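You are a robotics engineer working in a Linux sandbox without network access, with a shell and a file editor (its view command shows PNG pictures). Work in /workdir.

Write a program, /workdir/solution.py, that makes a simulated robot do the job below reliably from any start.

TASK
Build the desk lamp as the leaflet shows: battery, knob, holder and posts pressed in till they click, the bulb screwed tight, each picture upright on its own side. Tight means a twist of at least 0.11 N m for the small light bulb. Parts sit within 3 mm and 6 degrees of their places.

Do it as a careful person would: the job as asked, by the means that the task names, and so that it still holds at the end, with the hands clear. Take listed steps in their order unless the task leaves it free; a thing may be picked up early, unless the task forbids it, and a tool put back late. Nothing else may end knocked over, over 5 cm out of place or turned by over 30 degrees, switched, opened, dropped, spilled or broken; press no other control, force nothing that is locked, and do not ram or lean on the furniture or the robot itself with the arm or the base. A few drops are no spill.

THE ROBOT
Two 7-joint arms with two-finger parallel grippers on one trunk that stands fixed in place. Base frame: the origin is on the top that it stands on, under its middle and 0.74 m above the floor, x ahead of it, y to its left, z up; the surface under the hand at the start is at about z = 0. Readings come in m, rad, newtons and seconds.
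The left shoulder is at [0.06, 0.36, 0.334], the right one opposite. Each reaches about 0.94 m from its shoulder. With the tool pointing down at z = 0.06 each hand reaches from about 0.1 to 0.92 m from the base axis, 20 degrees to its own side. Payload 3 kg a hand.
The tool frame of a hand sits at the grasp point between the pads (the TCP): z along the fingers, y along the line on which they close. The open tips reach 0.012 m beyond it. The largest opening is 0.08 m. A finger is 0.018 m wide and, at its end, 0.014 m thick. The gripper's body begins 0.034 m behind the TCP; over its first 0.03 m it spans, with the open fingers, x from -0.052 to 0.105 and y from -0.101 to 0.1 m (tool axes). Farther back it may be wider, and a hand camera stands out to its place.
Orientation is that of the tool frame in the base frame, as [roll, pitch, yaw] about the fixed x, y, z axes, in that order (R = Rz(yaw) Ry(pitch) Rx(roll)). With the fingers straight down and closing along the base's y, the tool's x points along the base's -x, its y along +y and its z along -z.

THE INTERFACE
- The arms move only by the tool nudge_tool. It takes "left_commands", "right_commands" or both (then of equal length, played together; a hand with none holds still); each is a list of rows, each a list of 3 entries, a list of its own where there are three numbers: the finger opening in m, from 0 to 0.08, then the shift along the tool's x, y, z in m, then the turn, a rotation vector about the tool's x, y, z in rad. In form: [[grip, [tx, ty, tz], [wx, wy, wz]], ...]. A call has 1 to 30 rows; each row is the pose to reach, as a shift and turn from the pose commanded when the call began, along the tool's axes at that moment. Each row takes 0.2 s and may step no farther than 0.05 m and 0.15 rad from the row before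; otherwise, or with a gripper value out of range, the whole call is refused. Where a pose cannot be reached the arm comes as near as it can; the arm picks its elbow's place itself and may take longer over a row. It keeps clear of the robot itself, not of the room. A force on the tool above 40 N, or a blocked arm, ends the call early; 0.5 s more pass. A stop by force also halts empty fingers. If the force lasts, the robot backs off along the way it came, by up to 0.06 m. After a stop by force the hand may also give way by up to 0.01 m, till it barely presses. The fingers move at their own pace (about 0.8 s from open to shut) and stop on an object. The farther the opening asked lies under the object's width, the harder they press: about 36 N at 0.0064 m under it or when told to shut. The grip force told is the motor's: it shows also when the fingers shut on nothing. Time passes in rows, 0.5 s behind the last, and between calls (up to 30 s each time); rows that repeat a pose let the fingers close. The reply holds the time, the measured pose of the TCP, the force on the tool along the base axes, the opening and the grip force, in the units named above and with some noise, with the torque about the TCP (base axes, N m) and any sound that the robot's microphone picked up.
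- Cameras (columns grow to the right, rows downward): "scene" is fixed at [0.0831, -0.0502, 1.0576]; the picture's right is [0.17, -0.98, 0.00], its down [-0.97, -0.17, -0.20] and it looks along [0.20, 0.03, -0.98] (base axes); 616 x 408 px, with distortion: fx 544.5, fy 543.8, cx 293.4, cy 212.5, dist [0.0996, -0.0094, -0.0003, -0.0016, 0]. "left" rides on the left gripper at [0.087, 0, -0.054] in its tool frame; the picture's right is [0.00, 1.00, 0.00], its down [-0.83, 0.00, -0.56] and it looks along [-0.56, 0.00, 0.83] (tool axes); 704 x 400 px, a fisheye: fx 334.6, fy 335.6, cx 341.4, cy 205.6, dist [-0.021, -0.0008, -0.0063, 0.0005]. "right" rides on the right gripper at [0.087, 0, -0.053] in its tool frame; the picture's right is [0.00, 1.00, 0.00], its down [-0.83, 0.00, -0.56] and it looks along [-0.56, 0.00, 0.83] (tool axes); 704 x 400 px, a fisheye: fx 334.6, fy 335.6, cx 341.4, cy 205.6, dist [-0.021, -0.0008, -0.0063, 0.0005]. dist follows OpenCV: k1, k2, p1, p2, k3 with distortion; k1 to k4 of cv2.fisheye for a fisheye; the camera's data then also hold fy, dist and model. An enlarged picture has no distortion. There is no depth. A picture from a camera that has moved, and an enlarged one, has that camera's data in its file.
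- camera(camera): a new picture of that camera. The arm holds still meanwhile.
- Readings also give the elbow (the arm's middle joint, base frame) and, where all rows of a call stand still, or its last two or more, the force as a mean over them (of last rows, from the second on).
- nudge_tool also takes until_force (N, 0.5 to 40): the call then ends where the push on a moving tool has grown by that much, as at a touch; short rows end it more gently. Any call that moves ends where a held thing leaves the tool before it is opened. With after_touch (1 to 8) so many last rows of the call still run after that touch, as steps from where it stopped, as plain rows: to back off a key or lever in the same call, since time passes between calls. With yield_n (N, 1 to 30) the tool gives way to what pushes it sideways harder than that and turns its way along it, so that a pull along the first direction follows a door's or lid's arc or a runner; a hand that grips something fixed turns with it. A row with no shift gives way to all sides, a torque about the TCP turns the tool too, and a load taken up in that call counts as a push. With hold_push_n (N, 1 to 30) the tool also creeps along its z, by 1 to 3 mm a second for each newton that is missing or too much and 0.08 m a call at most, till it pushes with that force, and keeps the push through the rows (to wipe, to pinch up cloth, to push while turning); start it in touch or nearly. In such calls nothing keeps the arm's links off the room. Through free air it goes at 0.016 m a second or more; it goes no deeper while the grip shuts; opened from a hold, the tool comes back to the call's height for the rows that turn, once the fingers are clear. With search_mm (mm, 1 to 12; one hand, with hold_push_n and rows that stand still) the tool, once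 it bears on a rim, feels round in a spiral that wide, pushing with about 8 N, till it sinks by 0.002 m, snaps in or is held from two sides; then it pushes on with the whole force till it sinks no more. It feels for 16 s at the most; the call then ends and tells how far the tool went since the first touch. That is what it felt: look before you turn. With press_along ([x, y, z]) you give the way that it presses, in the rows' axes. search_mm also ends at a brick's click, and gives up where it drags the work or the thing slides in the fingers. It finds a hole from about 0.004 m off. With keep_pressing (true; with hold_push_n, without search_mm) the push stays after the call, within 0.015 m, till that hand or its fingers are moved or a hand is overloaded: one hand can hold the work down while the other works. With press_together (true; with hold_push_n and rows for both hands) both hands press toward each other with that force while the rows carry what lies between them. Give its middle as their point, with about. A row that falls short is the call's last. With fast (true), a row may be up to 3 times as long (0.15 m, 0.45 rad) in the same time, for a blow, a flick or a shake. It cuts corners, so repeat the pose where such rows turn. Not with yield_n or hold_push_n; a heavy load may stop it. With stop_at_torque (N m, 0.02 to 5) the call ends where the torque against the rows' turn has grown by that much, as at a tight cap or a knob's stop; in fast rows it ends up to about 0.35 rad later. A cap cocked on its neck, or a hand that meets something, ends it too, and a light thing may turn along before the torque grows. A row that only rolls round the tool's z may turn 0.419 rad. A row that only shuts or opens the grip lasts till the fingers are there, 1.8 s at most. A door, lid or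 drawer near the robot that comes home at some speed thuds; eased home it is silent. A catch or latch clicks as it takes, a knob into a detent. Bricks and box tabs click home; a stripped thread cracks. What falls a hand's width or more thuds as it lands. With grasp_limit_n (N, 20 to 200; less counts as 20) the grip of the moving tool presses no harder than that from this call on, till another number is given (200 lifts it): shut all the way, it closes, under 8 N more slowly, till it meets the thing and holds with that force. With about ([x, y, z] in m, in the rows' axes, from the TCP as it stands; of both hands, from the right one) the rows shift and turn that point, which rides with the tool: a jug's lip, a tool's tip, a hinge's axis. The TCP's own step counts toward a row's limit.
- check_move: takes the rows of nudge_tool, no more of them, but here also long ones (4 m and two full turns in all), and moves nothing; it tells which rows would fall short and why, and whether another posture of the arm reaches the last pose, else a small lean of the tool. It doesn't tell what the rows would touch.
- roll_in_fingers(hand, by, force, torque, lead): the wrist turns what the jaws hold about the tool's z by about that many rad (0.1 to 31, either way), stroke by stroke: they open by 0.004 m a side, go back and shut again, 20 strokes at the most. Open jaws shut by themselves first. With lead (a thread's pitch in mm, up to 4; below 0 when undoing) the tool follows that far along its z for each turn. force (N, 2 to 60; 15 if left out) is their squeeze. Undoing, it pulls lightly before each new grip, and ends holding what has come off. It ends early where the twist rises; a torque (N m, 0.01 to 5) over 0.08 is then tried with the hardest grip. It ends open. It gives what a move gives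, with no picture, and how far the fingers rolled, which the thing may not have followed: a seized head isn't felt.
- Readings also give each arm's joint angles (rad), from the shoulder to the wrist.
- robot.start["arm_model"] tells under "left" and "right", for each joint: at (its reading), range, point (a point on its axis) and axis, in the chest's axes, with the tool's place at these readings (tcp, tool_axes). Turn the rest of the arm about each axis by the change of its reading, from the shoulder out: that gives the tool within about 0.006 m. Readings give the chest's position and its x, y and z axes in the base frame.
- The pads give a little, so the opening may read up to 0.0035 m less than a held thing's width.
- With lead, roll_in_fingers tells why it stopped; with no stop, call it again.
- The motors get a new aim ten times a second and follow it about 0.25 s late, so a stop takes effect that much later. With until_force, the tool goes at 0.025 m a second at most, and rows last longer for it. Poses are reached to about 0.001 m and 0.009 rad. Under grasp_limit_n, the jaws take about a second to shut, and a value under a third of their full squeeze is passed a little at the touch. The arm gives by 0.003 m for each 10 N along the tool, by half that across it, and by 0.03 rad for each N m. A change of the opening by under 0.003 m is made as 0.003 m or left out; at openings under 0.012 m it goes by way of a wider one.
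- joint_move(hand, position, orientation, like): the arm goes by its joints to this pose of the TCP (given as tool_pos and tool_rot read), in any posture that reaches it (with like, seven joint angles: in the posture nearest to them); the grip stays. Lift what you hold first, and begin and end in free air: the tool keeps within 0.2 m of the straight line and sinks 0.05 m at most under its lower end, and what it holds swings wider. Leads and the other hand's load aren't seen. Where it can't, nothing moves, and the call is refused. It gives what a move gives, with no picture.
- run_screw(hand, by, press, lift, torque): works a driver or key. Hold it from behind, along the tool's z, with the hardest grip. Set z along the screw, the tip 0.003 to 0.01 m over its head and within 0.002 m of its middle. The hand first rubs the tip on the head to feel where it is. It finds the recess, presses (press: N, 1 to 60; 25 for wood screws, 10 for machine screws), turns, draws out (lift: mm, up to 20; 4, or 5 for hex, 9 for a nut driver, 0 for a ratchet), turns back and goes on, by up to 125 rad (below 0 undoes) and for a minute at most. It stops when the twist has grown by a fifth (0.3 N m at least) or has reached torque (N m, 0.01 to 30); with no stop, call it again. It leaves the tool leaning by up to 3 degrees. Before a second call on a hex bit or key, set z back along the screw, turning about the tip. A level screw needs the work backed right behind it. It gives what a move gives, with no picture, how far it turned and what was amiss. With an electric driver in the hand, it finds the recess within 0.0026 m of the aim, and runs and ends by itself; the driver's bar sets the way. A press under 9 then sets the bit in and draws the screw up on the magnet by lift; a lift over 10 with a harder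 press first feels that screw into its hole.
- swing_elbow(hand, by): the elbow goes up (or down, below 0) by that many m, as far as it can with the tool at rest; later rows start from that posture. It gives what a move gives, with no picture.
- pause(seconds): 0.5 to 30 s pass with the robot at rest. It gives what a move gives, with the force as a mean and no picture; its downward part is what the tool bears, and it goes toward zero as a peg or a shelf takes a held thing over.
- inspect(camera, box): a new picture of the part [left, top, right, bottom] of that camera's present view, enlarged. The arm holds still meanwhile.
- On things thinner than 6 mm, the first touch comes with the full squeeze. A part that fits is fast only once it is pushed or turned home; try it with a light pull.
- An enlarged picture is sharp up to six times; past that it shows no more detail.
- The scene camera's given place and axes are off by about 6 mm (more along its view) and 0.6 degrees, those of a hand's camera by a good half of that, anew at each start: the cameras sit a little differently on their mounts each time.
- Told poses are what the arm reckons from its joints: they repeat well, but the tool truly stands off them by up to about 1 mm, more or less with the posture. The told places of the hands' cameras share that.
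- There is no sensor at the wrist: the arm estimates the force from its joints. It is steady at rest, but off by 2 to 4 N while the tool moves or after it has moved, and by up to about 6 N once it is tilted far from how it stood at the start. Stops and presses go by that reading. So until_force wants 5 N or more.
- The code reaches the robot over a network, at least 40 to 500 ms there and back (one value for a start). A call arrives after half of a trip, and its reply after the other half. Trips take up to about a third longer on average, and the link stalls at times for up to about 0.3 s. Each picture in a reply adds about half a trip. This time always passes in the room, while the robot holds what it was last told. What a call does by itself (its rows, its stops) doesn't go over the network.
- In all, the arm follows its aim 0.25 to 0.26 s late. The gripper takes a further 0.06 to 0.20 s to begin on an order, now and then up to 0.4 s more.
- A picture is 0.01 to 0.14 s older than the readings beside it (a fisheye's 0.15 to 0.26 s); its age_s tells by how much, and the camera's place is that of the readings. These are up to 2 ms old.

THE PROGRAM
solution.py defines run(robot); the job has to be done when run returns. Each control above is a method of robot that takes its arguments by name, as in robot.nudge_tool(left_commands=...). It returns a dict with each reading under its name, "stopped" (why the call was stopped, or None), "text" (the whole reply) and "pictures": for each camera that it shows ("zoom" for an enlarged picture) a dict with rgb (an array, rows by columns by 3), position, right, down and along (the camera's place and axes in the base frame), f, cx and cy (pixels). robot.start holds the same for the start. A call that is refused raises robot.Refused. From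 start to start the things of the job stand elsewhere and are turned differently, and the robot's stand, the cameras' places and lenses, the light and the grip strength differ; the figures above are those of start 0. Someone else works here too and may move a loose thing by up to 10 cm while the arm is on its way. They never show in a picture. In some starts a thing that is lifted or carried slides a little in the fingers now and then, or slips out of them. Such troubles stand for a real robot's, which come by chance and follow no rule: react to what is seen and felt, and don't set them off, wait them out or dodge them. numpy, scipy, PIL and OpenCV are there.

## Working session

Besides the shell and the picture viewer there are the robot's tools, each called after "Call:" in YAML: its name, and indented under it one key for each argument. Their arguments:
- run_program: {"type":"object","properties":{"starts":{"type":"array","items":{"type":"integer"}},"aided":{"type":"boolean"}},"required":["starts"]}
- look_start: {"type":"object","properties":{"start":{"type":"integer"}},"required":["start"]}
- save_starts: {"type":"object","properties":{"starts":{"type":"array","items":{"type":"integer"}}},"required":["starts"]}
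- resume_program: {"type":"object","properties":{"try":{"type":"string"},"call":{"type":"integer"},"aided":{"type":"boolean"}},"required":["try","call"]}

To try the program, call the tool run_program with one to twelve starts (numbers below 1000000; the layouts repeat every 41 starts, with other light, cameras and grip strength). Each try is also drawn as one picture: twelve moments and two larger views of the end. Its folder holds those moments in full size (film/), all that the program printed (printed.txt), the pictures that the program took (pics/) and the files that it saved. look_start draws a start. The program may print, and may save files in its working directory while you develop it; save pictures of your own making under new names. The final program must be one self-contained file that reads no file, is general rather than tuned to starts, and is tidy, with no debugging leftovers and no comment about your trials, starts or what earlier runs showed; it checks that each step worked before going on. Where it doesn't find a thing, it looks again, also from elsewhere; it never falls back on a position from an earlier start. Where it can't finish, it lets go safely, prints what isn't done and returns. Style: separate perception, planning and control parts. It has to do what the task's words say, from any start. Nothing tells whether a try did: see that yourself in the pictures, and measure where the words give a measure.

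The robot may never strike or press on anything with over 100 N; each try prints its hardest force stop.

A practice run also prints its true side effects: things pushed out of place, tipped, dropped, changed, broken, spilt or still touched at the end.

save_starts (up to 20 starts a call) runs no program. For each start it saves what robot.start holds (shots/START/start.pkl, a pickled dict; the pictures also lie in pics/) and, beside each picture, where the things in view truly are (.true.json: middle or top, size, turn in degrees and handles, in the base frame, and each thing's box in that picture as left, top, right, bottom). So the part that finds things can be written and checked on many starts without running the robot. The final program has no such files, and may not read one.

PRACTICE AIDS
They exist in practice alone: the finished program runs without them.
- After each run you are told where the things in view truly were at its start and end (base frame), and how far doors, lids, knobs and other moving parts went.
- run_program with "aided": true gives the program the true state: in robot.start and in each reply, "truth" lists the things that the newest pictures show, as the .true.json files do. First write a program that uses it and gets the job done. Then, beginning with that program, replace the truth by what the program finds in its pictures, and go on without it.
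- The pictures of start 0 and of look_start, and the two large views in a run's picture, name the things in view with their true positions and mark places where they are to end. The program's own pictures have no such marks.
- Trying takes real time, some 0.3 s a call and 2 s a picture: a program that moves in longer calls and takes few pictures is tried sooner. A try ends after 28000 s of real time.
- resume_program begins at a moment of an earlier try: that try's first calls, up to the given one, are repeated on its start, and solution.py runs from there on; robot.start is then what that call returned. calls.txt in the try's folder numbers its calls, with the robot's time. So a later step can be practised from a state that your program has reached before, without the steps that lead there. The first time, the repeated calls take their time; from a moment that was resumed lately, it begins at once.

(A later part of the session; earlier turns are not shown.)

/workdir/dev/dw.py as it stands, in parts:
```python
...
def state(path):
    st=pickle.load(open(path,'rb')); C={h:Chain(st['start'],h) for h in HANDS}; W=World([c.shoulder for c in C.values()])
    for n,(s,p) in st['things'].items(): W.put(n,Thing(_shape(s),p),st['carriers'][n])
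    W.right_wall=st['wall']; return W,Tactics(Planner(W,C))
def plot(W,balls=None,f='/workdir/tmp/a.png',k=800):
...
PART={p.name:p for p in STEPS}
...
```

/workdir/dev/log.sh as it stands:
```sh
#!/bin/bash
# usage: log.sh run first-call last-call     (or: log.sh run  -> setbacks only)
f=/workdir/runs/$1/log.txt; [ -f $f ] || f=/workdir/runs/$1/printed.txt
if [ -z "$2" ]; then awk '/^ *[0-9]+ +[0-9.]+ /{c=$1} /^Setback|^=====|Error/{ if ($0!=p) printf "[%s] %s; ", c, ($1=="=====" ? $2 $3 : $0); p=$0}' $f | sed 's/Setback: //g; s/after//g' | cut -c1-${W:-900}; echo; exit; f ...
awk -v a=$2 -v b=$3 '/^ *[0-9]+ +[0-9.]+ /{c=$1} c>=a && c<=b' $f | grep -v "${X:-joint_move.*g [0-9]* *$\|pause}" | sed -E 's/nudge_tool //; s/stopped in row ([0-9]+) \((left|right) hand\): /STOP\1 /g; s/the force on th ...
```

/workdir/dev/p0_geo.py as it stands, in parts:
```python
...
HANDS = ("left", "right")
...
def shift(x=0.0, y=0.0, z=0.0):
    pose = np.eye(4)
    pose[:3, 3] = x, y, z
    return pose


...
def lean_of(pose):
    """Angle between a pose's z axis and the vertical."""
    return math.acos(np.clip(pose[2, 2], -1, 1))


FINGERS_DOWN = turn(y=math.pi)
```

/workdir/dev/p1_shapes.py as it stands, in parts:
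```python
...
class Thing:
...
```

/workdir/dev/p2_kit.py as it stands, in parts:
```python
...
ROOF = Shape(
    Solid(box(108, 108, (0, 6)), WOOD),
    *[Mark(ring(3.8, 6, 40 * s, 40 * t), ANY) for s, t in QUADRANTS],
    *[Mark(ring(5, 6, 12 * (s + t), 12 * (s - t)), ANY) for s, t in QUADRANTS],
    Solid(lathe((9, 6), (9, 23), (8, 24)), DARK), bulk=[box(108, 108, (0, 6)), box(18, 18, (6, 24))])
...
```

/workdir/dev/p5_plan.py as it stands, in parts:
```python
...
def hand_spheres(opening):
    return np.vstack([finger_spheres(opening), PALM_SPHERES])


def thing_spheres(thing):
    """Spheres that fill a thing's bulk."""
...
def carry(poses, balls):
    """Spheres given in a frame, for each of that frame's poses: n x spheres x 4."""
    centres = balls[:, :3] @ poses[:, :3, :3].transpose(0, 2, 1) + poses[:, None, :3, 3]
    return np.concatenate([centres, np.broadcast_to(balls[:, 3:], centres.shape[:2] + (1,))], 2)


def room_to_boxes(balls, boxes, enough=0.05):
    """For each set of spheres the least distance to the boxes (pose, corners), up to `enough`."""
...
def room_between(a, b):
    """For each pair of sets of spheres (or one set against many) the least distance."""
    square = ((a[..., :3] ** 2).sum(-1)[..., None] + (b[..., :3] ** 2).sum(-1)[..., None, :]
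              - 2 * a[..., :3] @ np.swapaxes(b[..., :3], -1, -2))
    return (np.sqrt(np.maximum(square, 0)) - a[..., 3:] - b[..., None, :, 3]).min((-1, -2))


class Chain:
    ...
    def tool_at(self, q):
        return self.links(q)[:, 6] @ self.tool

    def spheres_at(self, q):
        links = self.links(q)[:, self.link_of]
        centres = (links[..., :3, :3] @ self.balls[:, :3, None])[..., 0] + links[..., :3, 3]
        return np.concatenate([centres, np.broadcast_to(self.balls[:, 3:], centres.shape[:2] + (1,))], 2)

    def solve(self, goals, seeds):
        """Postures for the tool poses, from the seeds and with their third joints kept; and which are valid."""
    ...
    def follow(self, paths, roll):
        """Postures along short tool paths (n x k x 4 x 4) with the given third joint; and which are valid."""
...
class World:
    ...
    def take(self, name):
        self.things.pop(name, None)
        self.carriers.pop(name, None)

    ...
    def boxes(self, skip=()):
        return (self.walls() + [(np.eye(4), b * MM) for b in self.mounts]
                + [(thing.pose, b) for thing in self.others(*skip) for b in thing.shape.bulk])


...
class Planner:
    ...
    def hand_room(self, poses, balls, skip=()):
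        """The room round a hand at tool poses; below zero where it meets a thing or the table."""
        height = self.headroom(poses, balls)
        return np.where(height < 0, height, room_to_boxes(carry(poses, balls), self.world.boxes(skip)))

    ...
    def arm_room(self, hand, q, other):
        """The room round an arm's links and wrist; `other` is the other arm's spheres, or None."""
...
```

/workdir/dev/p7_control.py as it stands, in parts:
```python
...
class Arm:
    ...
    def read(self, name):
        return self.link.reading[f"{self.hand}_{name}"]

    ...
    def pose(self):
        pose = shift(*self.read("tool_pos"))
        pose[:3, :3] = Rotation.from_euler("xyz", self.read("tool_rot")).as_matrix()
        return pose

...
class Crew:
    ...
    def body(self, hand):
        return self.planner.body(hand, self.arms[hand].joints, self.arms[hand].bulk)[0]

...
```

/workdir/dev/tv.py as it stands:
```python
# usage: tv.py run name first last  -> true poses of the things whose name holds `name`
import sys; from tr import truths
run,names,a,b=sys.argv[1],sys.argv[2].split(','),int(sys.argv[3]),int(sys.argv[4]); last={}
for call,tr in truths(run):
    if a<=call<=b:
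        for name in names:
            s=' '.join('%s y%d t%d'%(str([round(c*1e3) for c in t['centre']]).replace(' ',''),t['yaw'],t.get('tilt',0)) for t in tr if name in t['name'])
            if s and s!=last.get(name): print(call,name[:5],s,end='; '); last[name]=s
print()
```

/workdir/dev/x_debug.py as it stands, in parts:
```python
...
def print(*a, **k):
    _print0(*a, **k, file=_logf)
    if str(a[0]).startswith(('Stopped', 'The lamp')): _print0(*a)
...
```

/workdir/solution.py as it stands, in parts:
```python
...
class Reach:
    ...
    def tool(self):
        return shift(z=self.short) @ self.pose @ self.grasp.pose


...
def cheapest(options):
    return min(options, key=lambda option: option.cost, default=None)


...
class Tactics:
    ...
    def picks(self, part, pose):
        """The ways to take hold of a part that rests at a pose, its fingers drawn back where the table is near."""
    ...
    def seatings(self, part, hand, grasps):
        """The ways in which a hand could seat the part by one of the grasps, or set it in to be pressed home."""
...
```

```bash
cd /workdir/dev; OMP_NUM_THREADS=1 python3 dw.py 023_start4 "[104,108,123,125]" 2 760; cat dw.py | head -70
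```

```text
import pickle,json,sys,time,glob
for _f in ['p0_geo','p1_shapes','p2_kit','p3_vision','p4_find','p5_plan','p6_moves']: exec(open(f'/workdir/dev/{_f}.py').read())
np.set_printoptions(precision=2,suppress=True,linewidth=170)
def _shape(n): return Shape(*[globals()[t](p/MM,c,tr) for t,p,c,tr in n]) if isinstance(n,list) else PANELS[n] if n in PANELS else globals()[n]
def state(path):
    st=pickle.load(open(path,'rb')); C={h:Chain(st['start'],h) for h in HANDS}; W=World([c.shoulder for c in C.values()])
    for n,(s,p) in st['things'].items(): W.put(n,Thing(_shape(s),p),st['carriers'][n])
    W.right_wall=st['wall']; return W,Tactics(Planner(W,C))
def plot(W,balls=None,f='/workdir/tmp/a.png',k=800):
    im=np.full((int(.9*k),int(1.3*k),3),255,'u1'); px=lambda p:np.c_[(.65-p[:,1])*k,(.82-p[:,0])*k].astype(np.int32)
    for P,b in W.boxes()[2:]:
        c=apply(P,b); cv2.polylines(im,[cv2.convexHull(px(c))],True,(0,0,0) if c[:,2].max()>.05 else (0,140,0),1)
    for n,t in W.things.items(): cv2.putText(im,n,tuple(px(t.middle[None])[0].tolist()),0,.35,(200,0,0))
    if balls is not None:
        for b in balls: cv2.circle(im,tuple(px(b[None,:3])[0].tolist()),int(b[3]*k),(0,0,255),1)
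    if f: cv2.imwrite(f,im)
    return im
PART={p.name:p for p in STEPS}
def fits(run):
    out=[]
    with open(f'/workdir/runs/{run}/fits.pkl','rb') as f:
        while True:
            try: out.append(pickle.load(f))
            except EOFError: return {o['n']:o for o in out}
def fview(o):
    return View(dict(rgb=cv2.imdecode(o['jpg'],1),f=o['f'],cx=o['c'][0],cy=o['c'][1]),o['cam'],o['balance'],[Thing(_shape(n),p) for n,p in o['hands']])
def fblock(o): return [Thing(_shape(n),p) for n,p in o['blockers']]
def G(im,gam=.55): return (255*(im[...,::-1]/255.)**gam).astype('u1')
def draw(v,items,im=None):
    im=G(v.rgb).copy() if im is None else im
    for shape,pose,b in items:
        L=outline(v,shape,inv(v.pose)@pose,b,500)
        for p,r in zip(L.pixels,L.rim): cv2.circle(im,tuple((p*16).round().astype(int)),14,(0,255,255) if r else (255,0,255),-1,cv2.LINE_AA,4)
    return im
def tile(ims,cols,w=None):
    if w: ims=[cv2.resize(i,(w,int(w*i.shape[0]/i.shape[1])),interpolation=cv2.INTER_AREA) for i in ims]
    H=max(i.shape[0] for i in ims); Wd=max(i.shape[1] for i in ims); ims=[np.pad(i,((0,H-i.shape[0]),(0,Wd-i.shape[1]),(0,0))) for i in ims]
    while len(ims)%cols: ims.append(ims[0]*0)
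    cv2.imwrite('/workdir/tmp/a.png',np.vstack([np.hstack(ims[i:i+cols]) for i in range(0,len(ims),cols)]))
def show(run,ns,cols=3,w=520):
    F=fits(run); ims=[]
    for n in ns:
        o=F[n]; v=fview(o); im=draw(v,[(_shape(o['shape']),o['pose'],fblock(o))]); cv2.putText(im,'%d %s %.2f'%(n,o['who'],o['match']),(8,28),0,.9,(255,255,255),2); ims.append(im)
    tile(ims,cols,w)
if __name__=='__main__' and len(sys.argv)>2 and sys.argv[0].endswith('dw.py'): show(sys.argv[1],eval(sys.argv[2]),*map(int,sys.argv[3:]))
```

View /workdir/tmp/a.png

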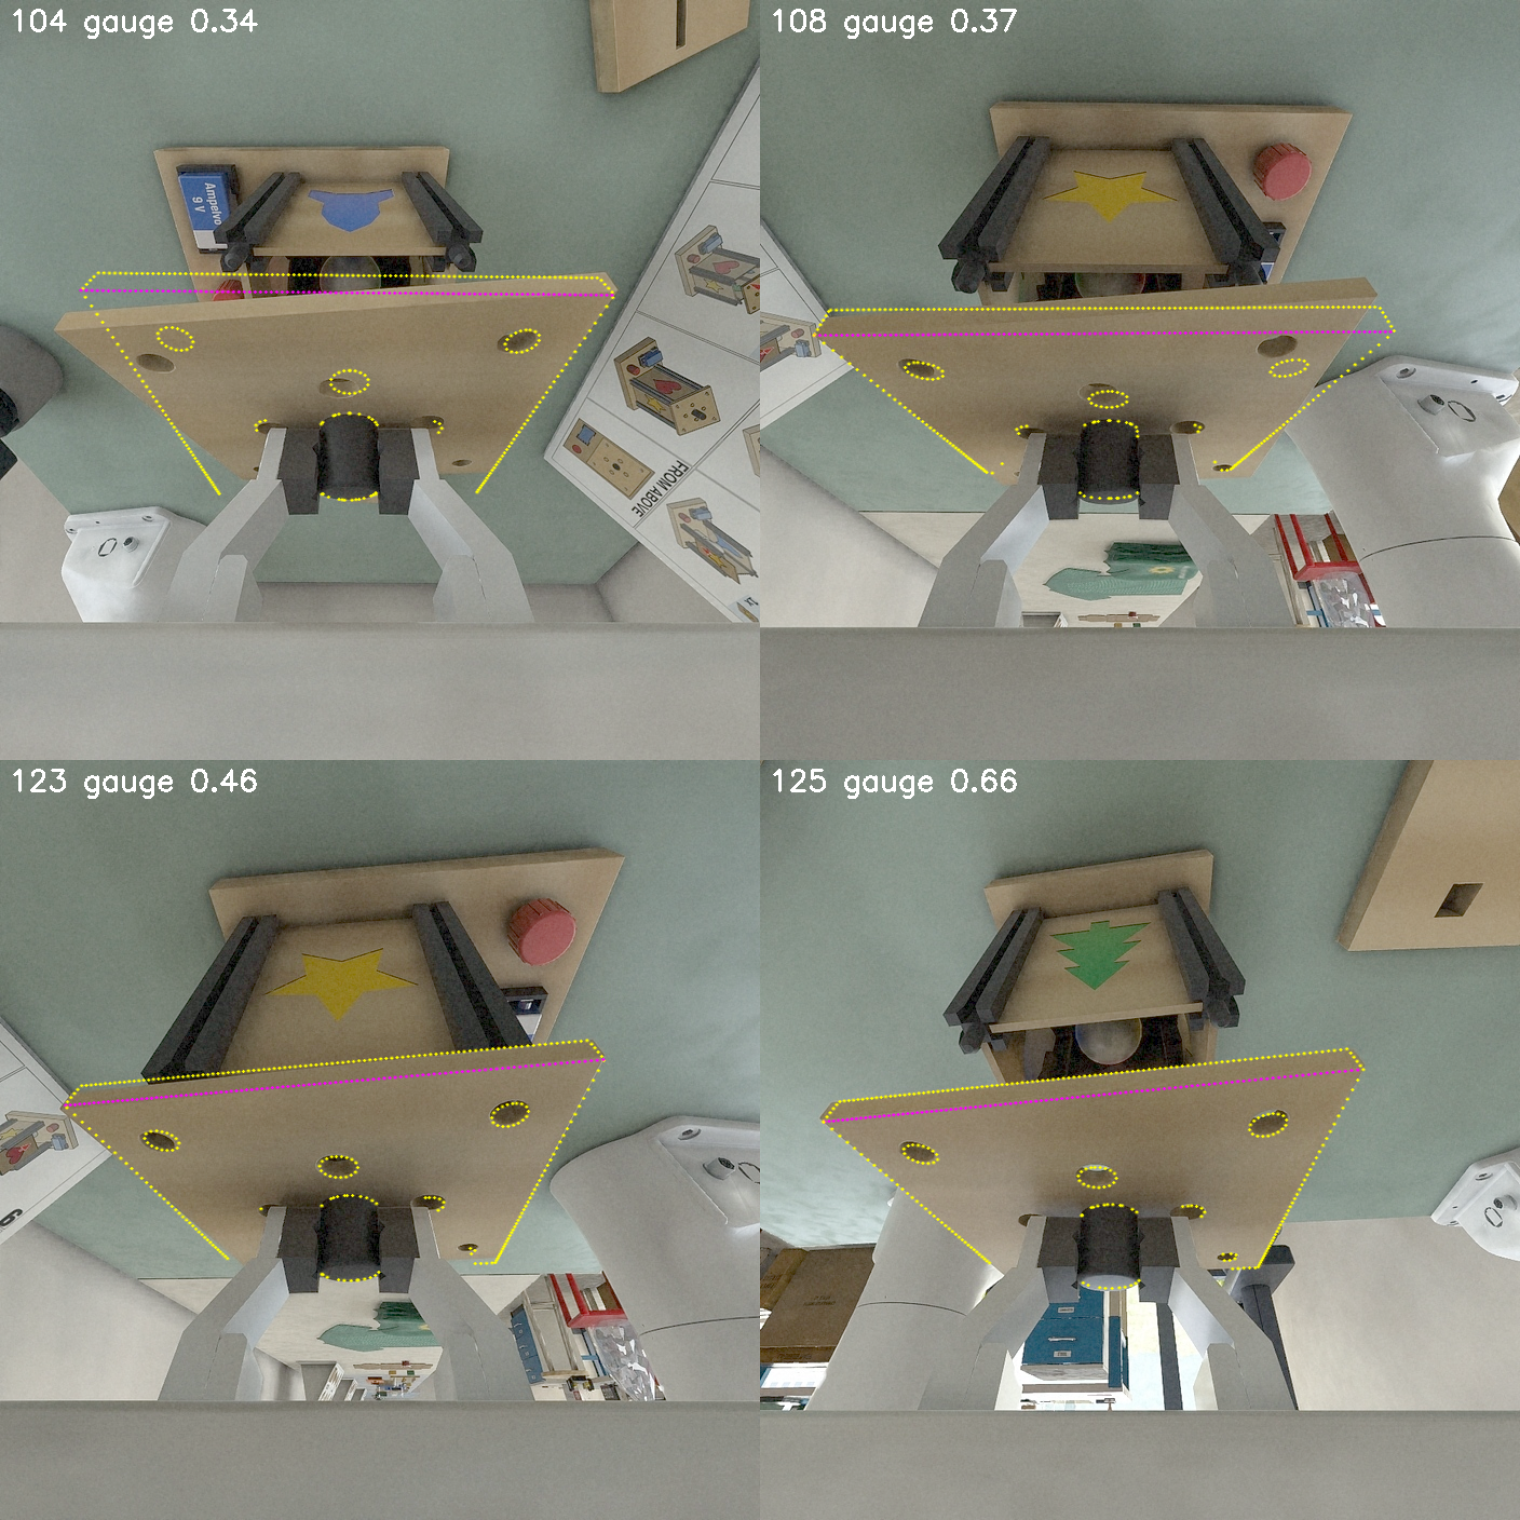

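```bash
cd /workdir/dev; W=170 ./log.sh 025_start2 300 400 | grep "roll\|wring\|fit" | tail -32; W=230 ./log.sh 023_start4 950 982; grep -A3 "^--- 96[0-9]" ../runs/023_start4/texts.txt | grep -i "reach" | cut -c1-500
```

```text
 fit 8 (call 301) locate BASE match 0.82 moved [-0.73 0.4 0.0 1.2 1.0 0.1]
 308 565.2 roll left roll_in_fi [370.3 97.9 78.1] F [-1. 1.5 -0.8] Mz 0.00 w 51.5 g 0 {'by': 1.9, 'torque': 0.11, 'lead': 2.8} {'fingers rolled': 1.902, 'strokes': 2} 
 314 581.5 roll left roll_in_fi [370.1 97.6 78.1] F [-0.6 2.1 -0.9] Mz 0.05 w 51.5 g 0 {'by': 1.9, 'torque': 0.11, 'lead': 2.8} {'fingers rolled': 1.902, 'strokes': 2} 
 320 598.1 roll left roll_in_fi [370. 98.7 78.5] F [-0.8 2. 0.1] Mz -0.08 w 51.5 g 0 {'by': 1.9, 'torque': 0.11, 'lead': 2.8} {'fingers rolled': 1.902, 'strokes': 2} 
 326 614.6 roll left roll_in_fi [370.1 98.1 78.2] F [-0.6 2.5 -1.6] Mz -0.14 w 51.5 g 0 {'by': 1.9, 'torque': 0.11, 'lead': 2.8} {'fingers rolled': 1.902, 'strokes': 2} 
 332 631.3 roll left roll_in_fi [369.2 99.6 79.1] F [-0.4 1.3 -1.5] Mz 0.03 w 51.5 g 0 {'by': 1.9, 'torque': 0.11, 'lead': 2.8} {'fingers rolled': 1.902, 'strokes': 2} 
 338 647.8 roll left roll_in_fi [370. 99. 78.3] F [-0.6 1.4 -0.9] Mz -0.13 w 51.5 g 0 {'by': 1.9, 'torque': 0.11, 'lead': 2.8} {'fingers rolled': 1.902, 'strokes': 2} 
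 344 664.3 roll left roll_in_fi [368.8 98.8 79.1] F [-0.9 2.3 -0.3] Mz -0.09 w 51.3 g 0 {'by': 1.9, 'torque': 0.11, 'lead': 2.8} {'fingers rolled': 1.902, 'strokes': 2} 
 350 680.6 roll left roll_in_fi [370.2 97.8 78.8] F [-1.4 2.2 -0.7] Mz 0.04 w 51.3 g 0 {'by': 1.193963267948968, 'torque': 0.11, 'lead': 2.8} {'fingers rolled': 1.187, 's
 356 689.5 wring left [369.9 97.5 78.2] F [0. 2.2 -1.5] Mz -0.10 w 33.2 g 26 rows 1 [0. 0. 0. 0. 0. -0.] {'grasp_limit_n': 28.0} 
 357 692.1 wring left [370.4 96.6 77.7] F [-3.7 3.3 13.5] Mz 0.06 w 33.0 g 26 rows 9 [0. 0. 0. -0. 0. 370.] {'hold_push_n': 13.0} 
 358 693.6 wring left [370. 96.5 77.7] F [-1.3 1.1 -1.7] Mz 0.02 w 51.0 g 0 rows 1 [0. -0. 0. -0. 0. -0.] {'grasp_limit_n': 200} 
 364 701.1 wring left [370.5 98.3 78.9] F [-0.7 2.5 -1.3] Mz -0.08 w 33.4 g 26 rows 1 [0. 0. 0. -0. 0. 0.] {'grasp_limit_n': 28.0} 
 365 703.6 wring left [371.1 97. 78.6] F [-2.6 3.3 12.5] Mz -0.11 w 33.2 g 26 rows 9 [0. 0. 0. -0. 0. 370.] {'hold_push_n': 13.0} 
 366 705.1 wring left [370.9 97.1 78.6] F [0.2 1.4 -1.7] Mz -0.17 w 51.3 g 0 rows 1 [0. -0. 0. -0. 0. 0.] {'grasp_limit_n': 200} 
 372 712.2 wring left [371.1 97.9 78.5] F [0.7 1.6 -2.9] Mz -0.20 w 33.2 g 26 rows 1 [-0. 0. 0. 0. 0. 0.] {'grasp_limit_n': 28.0} 
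 373 714.7 wring left [371.1 96.7 78.1] F [-2.6 3.2 15.5] Mz 0.08 w 33.2 g 26 rows 9 [-0. 0. 0. -0. 0. 370.] {'hold_push_n': 13.0} 
 374 716.6 wring left [370.6 96.8 78.1] F [-1.7 2.1 -0.6] Mz -0.05 w 51.3 g 0 rows 1 [-0. 0. 0. -0. -0. -0.] {'grasp_limit_n': 200} 
 380 723.7 wring left [370.4 98. 78.9] F [-0.8 1.7 -2.8] Mz -0.09 w 33.2 g 26 rows 1 [0. 0. 0. 0. 0. -0.] {'grasp_limit_n': 28.0} 
 381 726.2 wring left [370.8 96.8 77.2] F [-4.9 0.8 13.3] Mz 0.28 w 33.2 g 26 rows 9 [0. 0. 0. -0. 0. 370.] {'hold_push_n': 13.0} 
 382 727.7 wring left [370.7 97.3 77.1] F [-1.1 1.8 -0.4] Mz -0.02 w 51.3 g 0 rows 1 [0. 0. 0. -0. -0. 0.] {'grasp_limit_n': 200} 
 fit 9 (call 385) locate BASE match 0.78 moved [-1.55 -0.7 -0.0 -0.3 1.2 -31.8]
 fit 10 (call 386) confirm BULB match 0.84 moved [0.08 0.0 0.7 6.7 8.9 0.2]
 fit 100 (call 951) locate [('Solid match 0.65 moved [0.13 -0.0 -0.1 -1.4 0.4 -0.5]
 fit 101 (call 952) confirm heart match 0.82 moved [0.12 0.1 0.5 -2.2 6.4 -1.0]
===== roof after call 952 cpu 88 real 1366
 953 1841.8 travel left [293.5 130.2 200.1] F [-1.6 -0.4 -0.4] Mz -0.12 w 13.4 g 0 rows 1 [-0.14 -0.1 -20. -0. 0. 0. ] 
 959 1859.0 travel right [214.6 294.4 118.6] F [0.9 2.2 1.5] Mz 0.11 w 26.6 g 0 rows 4 [-0.12 -0.0 100. -0. -0. 0. ] {'uf': 10.0} {'right hand out of reach, approached as far as the arm can': "row 3 (row 3: the arm would meet the 
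Setback: the right arm fell short
 960 1861.1 travel right [214.4 293.7 179.5] F [2. -1.2 1.2] Mz -0.12 w 26.6 g 0 rows 2 [0.12 -0.0 -60. 0. 0. -0. ] 
 963 1870.9 travel right [214.4 294.4 118.1] F [1. -0.4 1.4] Mz 0.23 w 26.6 g 0 rows 4 [0.12 0.0 100. -0. 0. -0. ] {'uf': 10.0} {'right hand out of reach, approached as far as the arm can': "row 3 (row 3: the arm would meet the ro
Setback: the right arm fell short
 964 1873.1 travel right [214.7 294.1 177.7] F [2.5 -1.3 0.7] Mz -0.08 w 26.6 g 0 rows 2 [0. 0.02 -60. -0. -0. 0. ] 
 967 1884.9 travel right [214.4 294. 79.5] F [1.6 0.6 0.5] Mz 0.11 w 26.6 g 0 rows 5 [-0.16 0.0 120. -0. -0. 0. ] {'uf': 10.0} 
 968 1886.4 pick right [214.4 293.8 79.6] F [1.4 0.4 0.3] Mz 0.12 w 59.6 g 0 rows 1 [0. 0. 0. -0. -0. 0.] 
 fit 102 (call 970) locate ROOF match 0.80 moved [-0.61 0.4 -0.3 -0.2 -1.6 1.9]
 971 1890.3 close_on right [214.2 295.3 53.6] F [-0.5 -0.3 1.3] Mz 0.34 w 28.6 g 0 rows 2 [-0.43 -1.1 25.6 3.1 0.9 -2.8 ] {'uf': 8.0} 
 973 1894.0 close_on right [213.8 295.1 19.3] F [0.8 -1.7 2.7] Mz 0.19 w 28.6 g 0 rows 2 [-0.53 0.2 34.8 3.1 0.9 -2.8 ] {'uf': 8.0} 
 974 1895.3 close_on right [213.9 295.1 19. ] F [0.7 -1.6 2.6] Mz 0.20 w 16.6 g 44 rows 1 [0. 0. 0. -0. 0. -0.] 
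 976 1898.5 pick right [213.6 294.6 63.6] F [1.5 0.4 -0.7] Mz -0.10 w 16.6 g 44 rows 4 [0.13 0.0 -45. -0. 0. -0. ] 
Setback: the right arm finds no free way
Setback: the right arm finds no free way
Setback: the right arm finds no free way
Setback: the right arm finds no free way
 977 1929.7 travel right [213.8 294.2 104.3] F [2.2 0.7 0.4] Mz -0.03 w 16.6 g 44 rows 2 [0.12 0.0 -40. -0. 0. -0. ] 
 981 1942.7 travel right [334.2 129.1 193.5] F [2. -0.1 1.9] Mz 0.03 w 16.8 g 44 rows 1 [0.01 0.0 20. -0. 0. 0. ] {'uf': 10.0} 
 fit 103 (call 983) locate [('Solid match 0.73 moved [-0.97 0.1 0.4 -0.7 1.2 3.4]
 fit 104 (call 984) gauge ROOF match 0.34 moved [-0.26 -0.1 0.9 9.0 161.2 10.5]
```

```bash
cd /workdir/dev; python3 tv.py 025_start2 small,bulb,lamp\ b 350 388 | tail -12 | cut -c1-220; grep -A1 "^--- 959 " ../runs/023_start4/texts.txt | head -3 | cut -c1-300; awk '/^--- 959 /,/^--- 960 /' ../runs/023_start4/texts.txt | grep -i "reach\|joint" | cut -c1-600;  awk '/^--- 976 /,/^--- 977 /' ../runs/023_start4/texts.txt | grep -i "joint\|tool_" | cut -c1-300
```

```text
350 small [371,98,62] y95 t1; 350 bulb [371,98,28] y-120 t1 [371,98,62] y95 t1; 350 lamp  [398,84,18] y63 t0 [439,35,29] y63 t0; 356 small [370,97,62] y95 t0; 356 bulb [371,97,28] y-120 t0 [370,97,62] y95 t0; 357 small [
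--- 959 nudge_tool
clock: 1859.0
left_joint angles: [0.066, -0.918, 0.0, 2.482, 0.0, 1.578, 0.068]
right_joint angles: [0.606, 0.901, 0.894, 1.669, -0.822, 0.988, -1.998]
right hand out of reach, approached as far as the arm can: row 3 (row 3: the arm would meet the robot's body; short by 0.015 m and 0.0 rad)
right joints allow a turn about the tool's z of: [2.269, -0.175]
left_tool_pos: [0.3297, 0.3419, 0.4697]
left_tool_rot: [3.14, 0.001, -3.14]
left_joint angles: [0.066, -0.918, 0.002, 2.482, 0.0, 1.578, 0.068]
right_tool_pos: [0.2136, 0.2946, 0.0636]
right_tool_rot: [3.14, -0.005, 0.136]
right_joint angles: [0.661, 0.977, 0.812, 1.648, -0.871, 0.915, -1.457]
right joints allow a turn about the tool's z of: [1.222, -0.175]
```

```bash
cd /workdir/dev; python3 tv.py 025_start2 small 340 388 | tr ';' '\n' | awk '{printf "%s %s; ", $1, $4}'; cat > /tmp/t.py <<'EOF'
exec(open('dw.py').read().split("if __name__")[0])
W,T=state('/workdir/runs/023_start4/state_roof.pkl'); P=T.planner; C=P.chains['right']
roof=W.things['roof']; W.take('roof')
q=np.array([0.661, 0.977, 0.812, 1.648, -0.871, 0.915, -1.457]); tool=C.tool_at(q)[0]
load=Thing(ROOF,inv(tool)@shift(z=.045)@roof.pose)
balls=np.vstack([hand_spheres(.0166),thing_spheres(load)])
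other=T.parked['left']
rises=np.arange(0,.3,.02); R,v=C.solve(np.array([shift(z=r) for r in rises])@tool,q)
pl=carry(C.tool_at(R),balls)
print(v); print(room_to_boxes(pl,W.boxes())*1e3); print(room_between(pl,other)*1e3); print(P.arm_room('right',R,other)*1e3); print(P.arm_room('right',R,None)*1e3)
qq=np.array([0.606, 0.901, 0.894, 1.669, -0.822, 0.988, -1.998])
S=C.spheres_at(qq)[0]; print(np.c_[S*1e3,C.link_of])
print(P.arm_room('right',qq[None],None),P.arm_room('right',qq[None],other))
plot(W,np.vstack([P.body('right',qq[None],hand_spheres(.0166))[0],other]))
EOF
OMP_NUM_THREADS=1 python3 /tmp/t.py
```

```text
340 y-88; 344 y163; 350 y95; 356 y95; 357 y73; 364 y73; 365 y52; 373 y31; 374 y32; 380 y32; 381 y19; 382 y21;  ; [ True  True  True  True  True  True  True  True  True  True  True  True  True  True  True]
[28.04 28.04 28.04 28.04 28.04 28.04 32.67 34.04 34.04 34.04 34.04 34.04 34.04 34.82 43.15]
[ 39.7   37.18  37.18  37.06  37.2   37.58  37.74  25.89   9.95  -3.8  -13.93 -20.59 -19.76 -20.92 -21.31]
[ 17.07   7.87   0.82  -3.68  -5.33  -3.98   0.32   7.36  -0.05 -13.8  -23.93 -30.59 -29.76 -27.29 -31.31]
[48.39 48.41 48.45 48.51 48.58 48.66 48.76 48.86 48.98 49.11 49.25 49.42 49.62 49.85 50.  ]
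[[  96.93 -413.72  334.1    70.      0.  ]
 [  59.9  -360.3   334.1    70.      0.  ]
 [  22.87 -306.88  334.1    70.      0.  ]
 [ 111.44 -324.58  383.77   72.      1.  ]
 [ 171.37 -283.05  441.53   72.      1.  ]
 [ 231.29 -241.52  499.28   72.      1.  ]
 [ 294.78 -161.15  456.18   74.      2.  ]
 [ 253.28 -148.    489.79   74.      2.  ]
 [ 211.78 -134.85  523.4    74.      2.  ]
 [ 297.64  -71.77  514.85   74.      3.  ]
 [ 283.61  -10.7   473.63   74.      3.  ]
 [ 269.58   50.37  432.42   74.      3.  ]
 [ 221.24   59.78  419.19   60.      4.  ]
 [ 197.65  102.93  388.03   60.      4.  ]
 [ 174.06  146.08  356.88   60.      4.  ]
 [ 150.47  189.22  325.72   60.      4.  ]
 [ 238.16  209.44  325.83   66.      4.  ]
 [ 204.06  201.58  325.79   66.      4.  ]]
[0.05] [0.]
```

View /workdir/tmp/a.png

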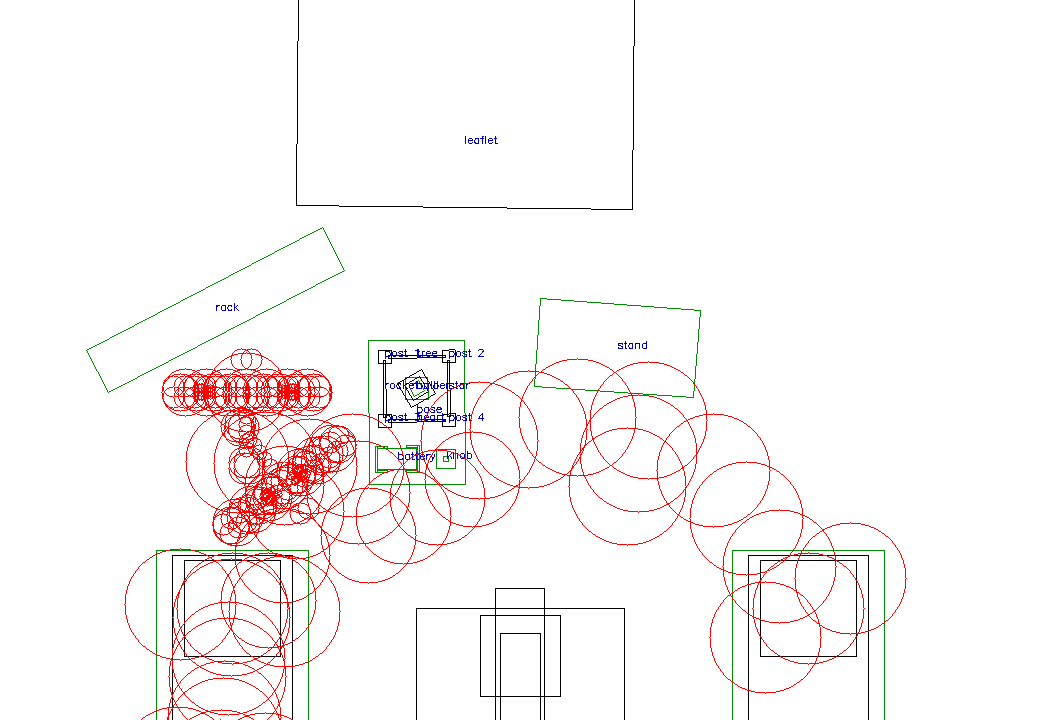

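```bash
cd /workdir/dev; cat > /tmp/t.py <<'EOF'
exec(open('dw.py').read().split("if __name__")[0])
W,T=state('/workdir/runs/023_start4/state_roof.pkl'); P=T.planner
part=PART['roof']; pose=W.things['roof'].pose; print(pose[:3,3])
R=T.picks(part,pose)
for h in HANDS:
    for r in [r for r in R if r.hand==h][:4]:
        s=cheapest(T.seatings(part,h,[r.grasp])); print(h,'%.2f'%r.cost,r.posture,'lean %.2f'%lean_of(r.tool@FINGERS_DOWN), s and '%.2f'%s.cost)
C=P.chains['left']; print(C.low,C.high)
paths=np.array([np.linspace(pose@g.pose@shift(z=-.06),pose@g.pose,3) for g in part.grasps])
for roll in C.ELBOW_ROLLS:
    q,v=C.follow(paths,roll); print(roll,v.sum(), (P.arm_room('left',q[v].reshape(-1,7),None).reshape(-1,3).min(1)*1e3).round() if v.any() else '', (P.hand_room(paths[v,2],hand_spheres(.03),['roof'])*1e3).round() if v.any() else '')
EOF
OMP_NUM_THREADS=1 python3 /tmp/t.py; cat t_plan.py | head -60
```

```text
[ 0.21  0.29 -0.  ]
right 3.18 [ 0.54  1.08  1.    1.64 -1.04  1.04 -1.91] lean 0.00 0.49
right 3.18 [ 0.54  1.08  1.    1.64 -1.04  1.04  1.23] lean 0.00 0.49
right 3.18 [ 0.54  1.08  1.    1.64 -1.04  1.04 -1.39] lean 0.00 0.49
right 3.18 [ 0.54  1.08  1.    1.64 -1.04  1.04 -0.86] lean 0.00 0.49
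[-2.86 -1.73 -2.86  0.1  -2.86 -0.58 -3.65] [2.86 1.73 2.86 3.04 2.86 3.12 2.08]
0.0 0  
0.5 0  
-0.5 0  
1.0 0  
-1.0 0  
import pickle,json,sys,time
for _f in ['p0_geo','p1_shapes','p2_kit','p3_vision','p4_find','p5_plan','p6_moves']: exec(open(f'/workdir/dev/{_f}.py').read())
np.set_printoptions(precision=2,suppress=True,linewidth=170)
def tpose(t,z=0): return flat_pose(*t['centre'][:2],math.radians(t['yaw']),z)
def make(s,rng):
    st=pickle.load(open(f'/workdir/shots/{s}/start.pkl','rb')); T={}
    for c in ('scene','left','right'):
        for t in json.load(open(f'/workdir/shots/{s}/pics/000_{c}.true.json'))['things']: T[t['name']+(str(t['centre']) if 'post' in t['name'] else '')]=t
    import os
    f=f'/workdir/runs/008_start{s}/views.pkl'
    if os.path.exists(f): T.update(pickle.load(open(f,'rb'))[1])
    C={h:Chain(st,h) for h in HANDS}; W=World([c.shoulder for c in C.values()])
    def add(n,S,key,rest=np.eye(4),yaw=None):
        if key not in T: print('missing',key,end=' '); return
        t=T[key]; P=turn(z=math.radians(t['yaw']) if yaw is None else yaw)@rest
        W.put(n,Thing(S,shift(*(np.array(t['centre'])-apply(P,S.middle))[:2])@P))
    add('base',BASE,'lamp base'); add('stand',STAND,'lamp parts stand'); add('battery',BATTERY,'lamp battery'); add('knob',KNOB,'dimmer knob'); add('roof',ROOF,'lamp roof')
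    add('holder',HOLDER,'bulb holder',STANCES[HOLDER][0],rng.uniform(0,6.28)); add('bulb',BULB,'small light bulb',STANCES[BULB][0],rng.uniform(0,6.28))
    if 'stand' in W.things:
        for n,p in zip(POST_NAMES,STAND_PLACES): W.put(n,Thing(POST,W.things['stand'].pose@shift(*np.array(p)*MM)),'stand')
    else:
        for n,t in zip(POST_NAMES,[t for k,t in T.items() if 'post' in k]): W.put(n,Thing(POST,tpose(t,.018)),'stand')
    ps={n:t for n in PANELS for k,t in T.items() if n in k}
    for n,t in ps.items(): W.put(n,Thing(PANELS[n],tpose(t,.004)),'rack')
    if len(ps)==4: W.put('rack',Thing(RACK,flat_pose(*np.mean([t['centre'][:2] for t in ps.values()],0),math.radians(t['yaw']))))
    t=T['lamp leaflet']; W.put('leaflet',Thing(LEAFLET,tpose(t)@shift(0,-.093,.006)@turn(x=math.pi/3)))
    return W,Tactics(Planner(W,C))
if __name__=='__main__':
  for s in eval(sys.argv[1]):
    W,K=make(s,np.random.default_rng(s)); line=[]; t0=time.time()
    for part in STEPS:
        if part.name not in W.things: continue
        fin=K.final_grasps(part); txt=part.name[:6]+':'
        for it in range(3):
            c=K.pick(part,W.things[part.name].pose,fin); r,ch=c.reach,c.changes
            if r is None:
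                sh=K.shove(part)
                if sh is None: txt+='NOPICK'; break
                txt+='PUSH%s'%(sh[1][:2]*1e3).round(); W.move('base',shift(*sh[1])@W.things['base'].pose); fin=K.final_grasps(part); continue
            txt+='%s%.1f'%(r.hand[0],r.cost)+('/%d°'%math.degrees(lean_of(r.tool@FINGERS_DOWN)) if lean_of(r.tool@FINGERS_DOWN)>.05 else '')
            W.take(part.name); h,g=r.hand,r.grasp
            if ch==2:
                p=K.resting_place(part,h,g,fin)
                if p is None: txt+='NOREST'; break
                W.put(part.name,Thing(part.shape,p.pose)); txt+='_'; continue
            if ch==1:
                m=K.meeting(part,h,g,fin)
                if m is None: txt+='NOMEET'; break
                txt+='(z%d,%.2f,%.1f)'%(g.pose[2,3]*1e3,m[1].tool[2,3],m[0].cost+m[1].cost); h,g=m[1].hand,m[1].grasp
            se=cheapest(K.seatings(part,h,[g])); txt+='>%.1f'%se.cost; break
        W.put(part.name,Thing(part.shape,W.things['base'].pose@part.seats[0]),'base'); line.append(txt)
    print(s,' '.join(line),'%.0fs'%(time.time()-t0),flush=True)
```

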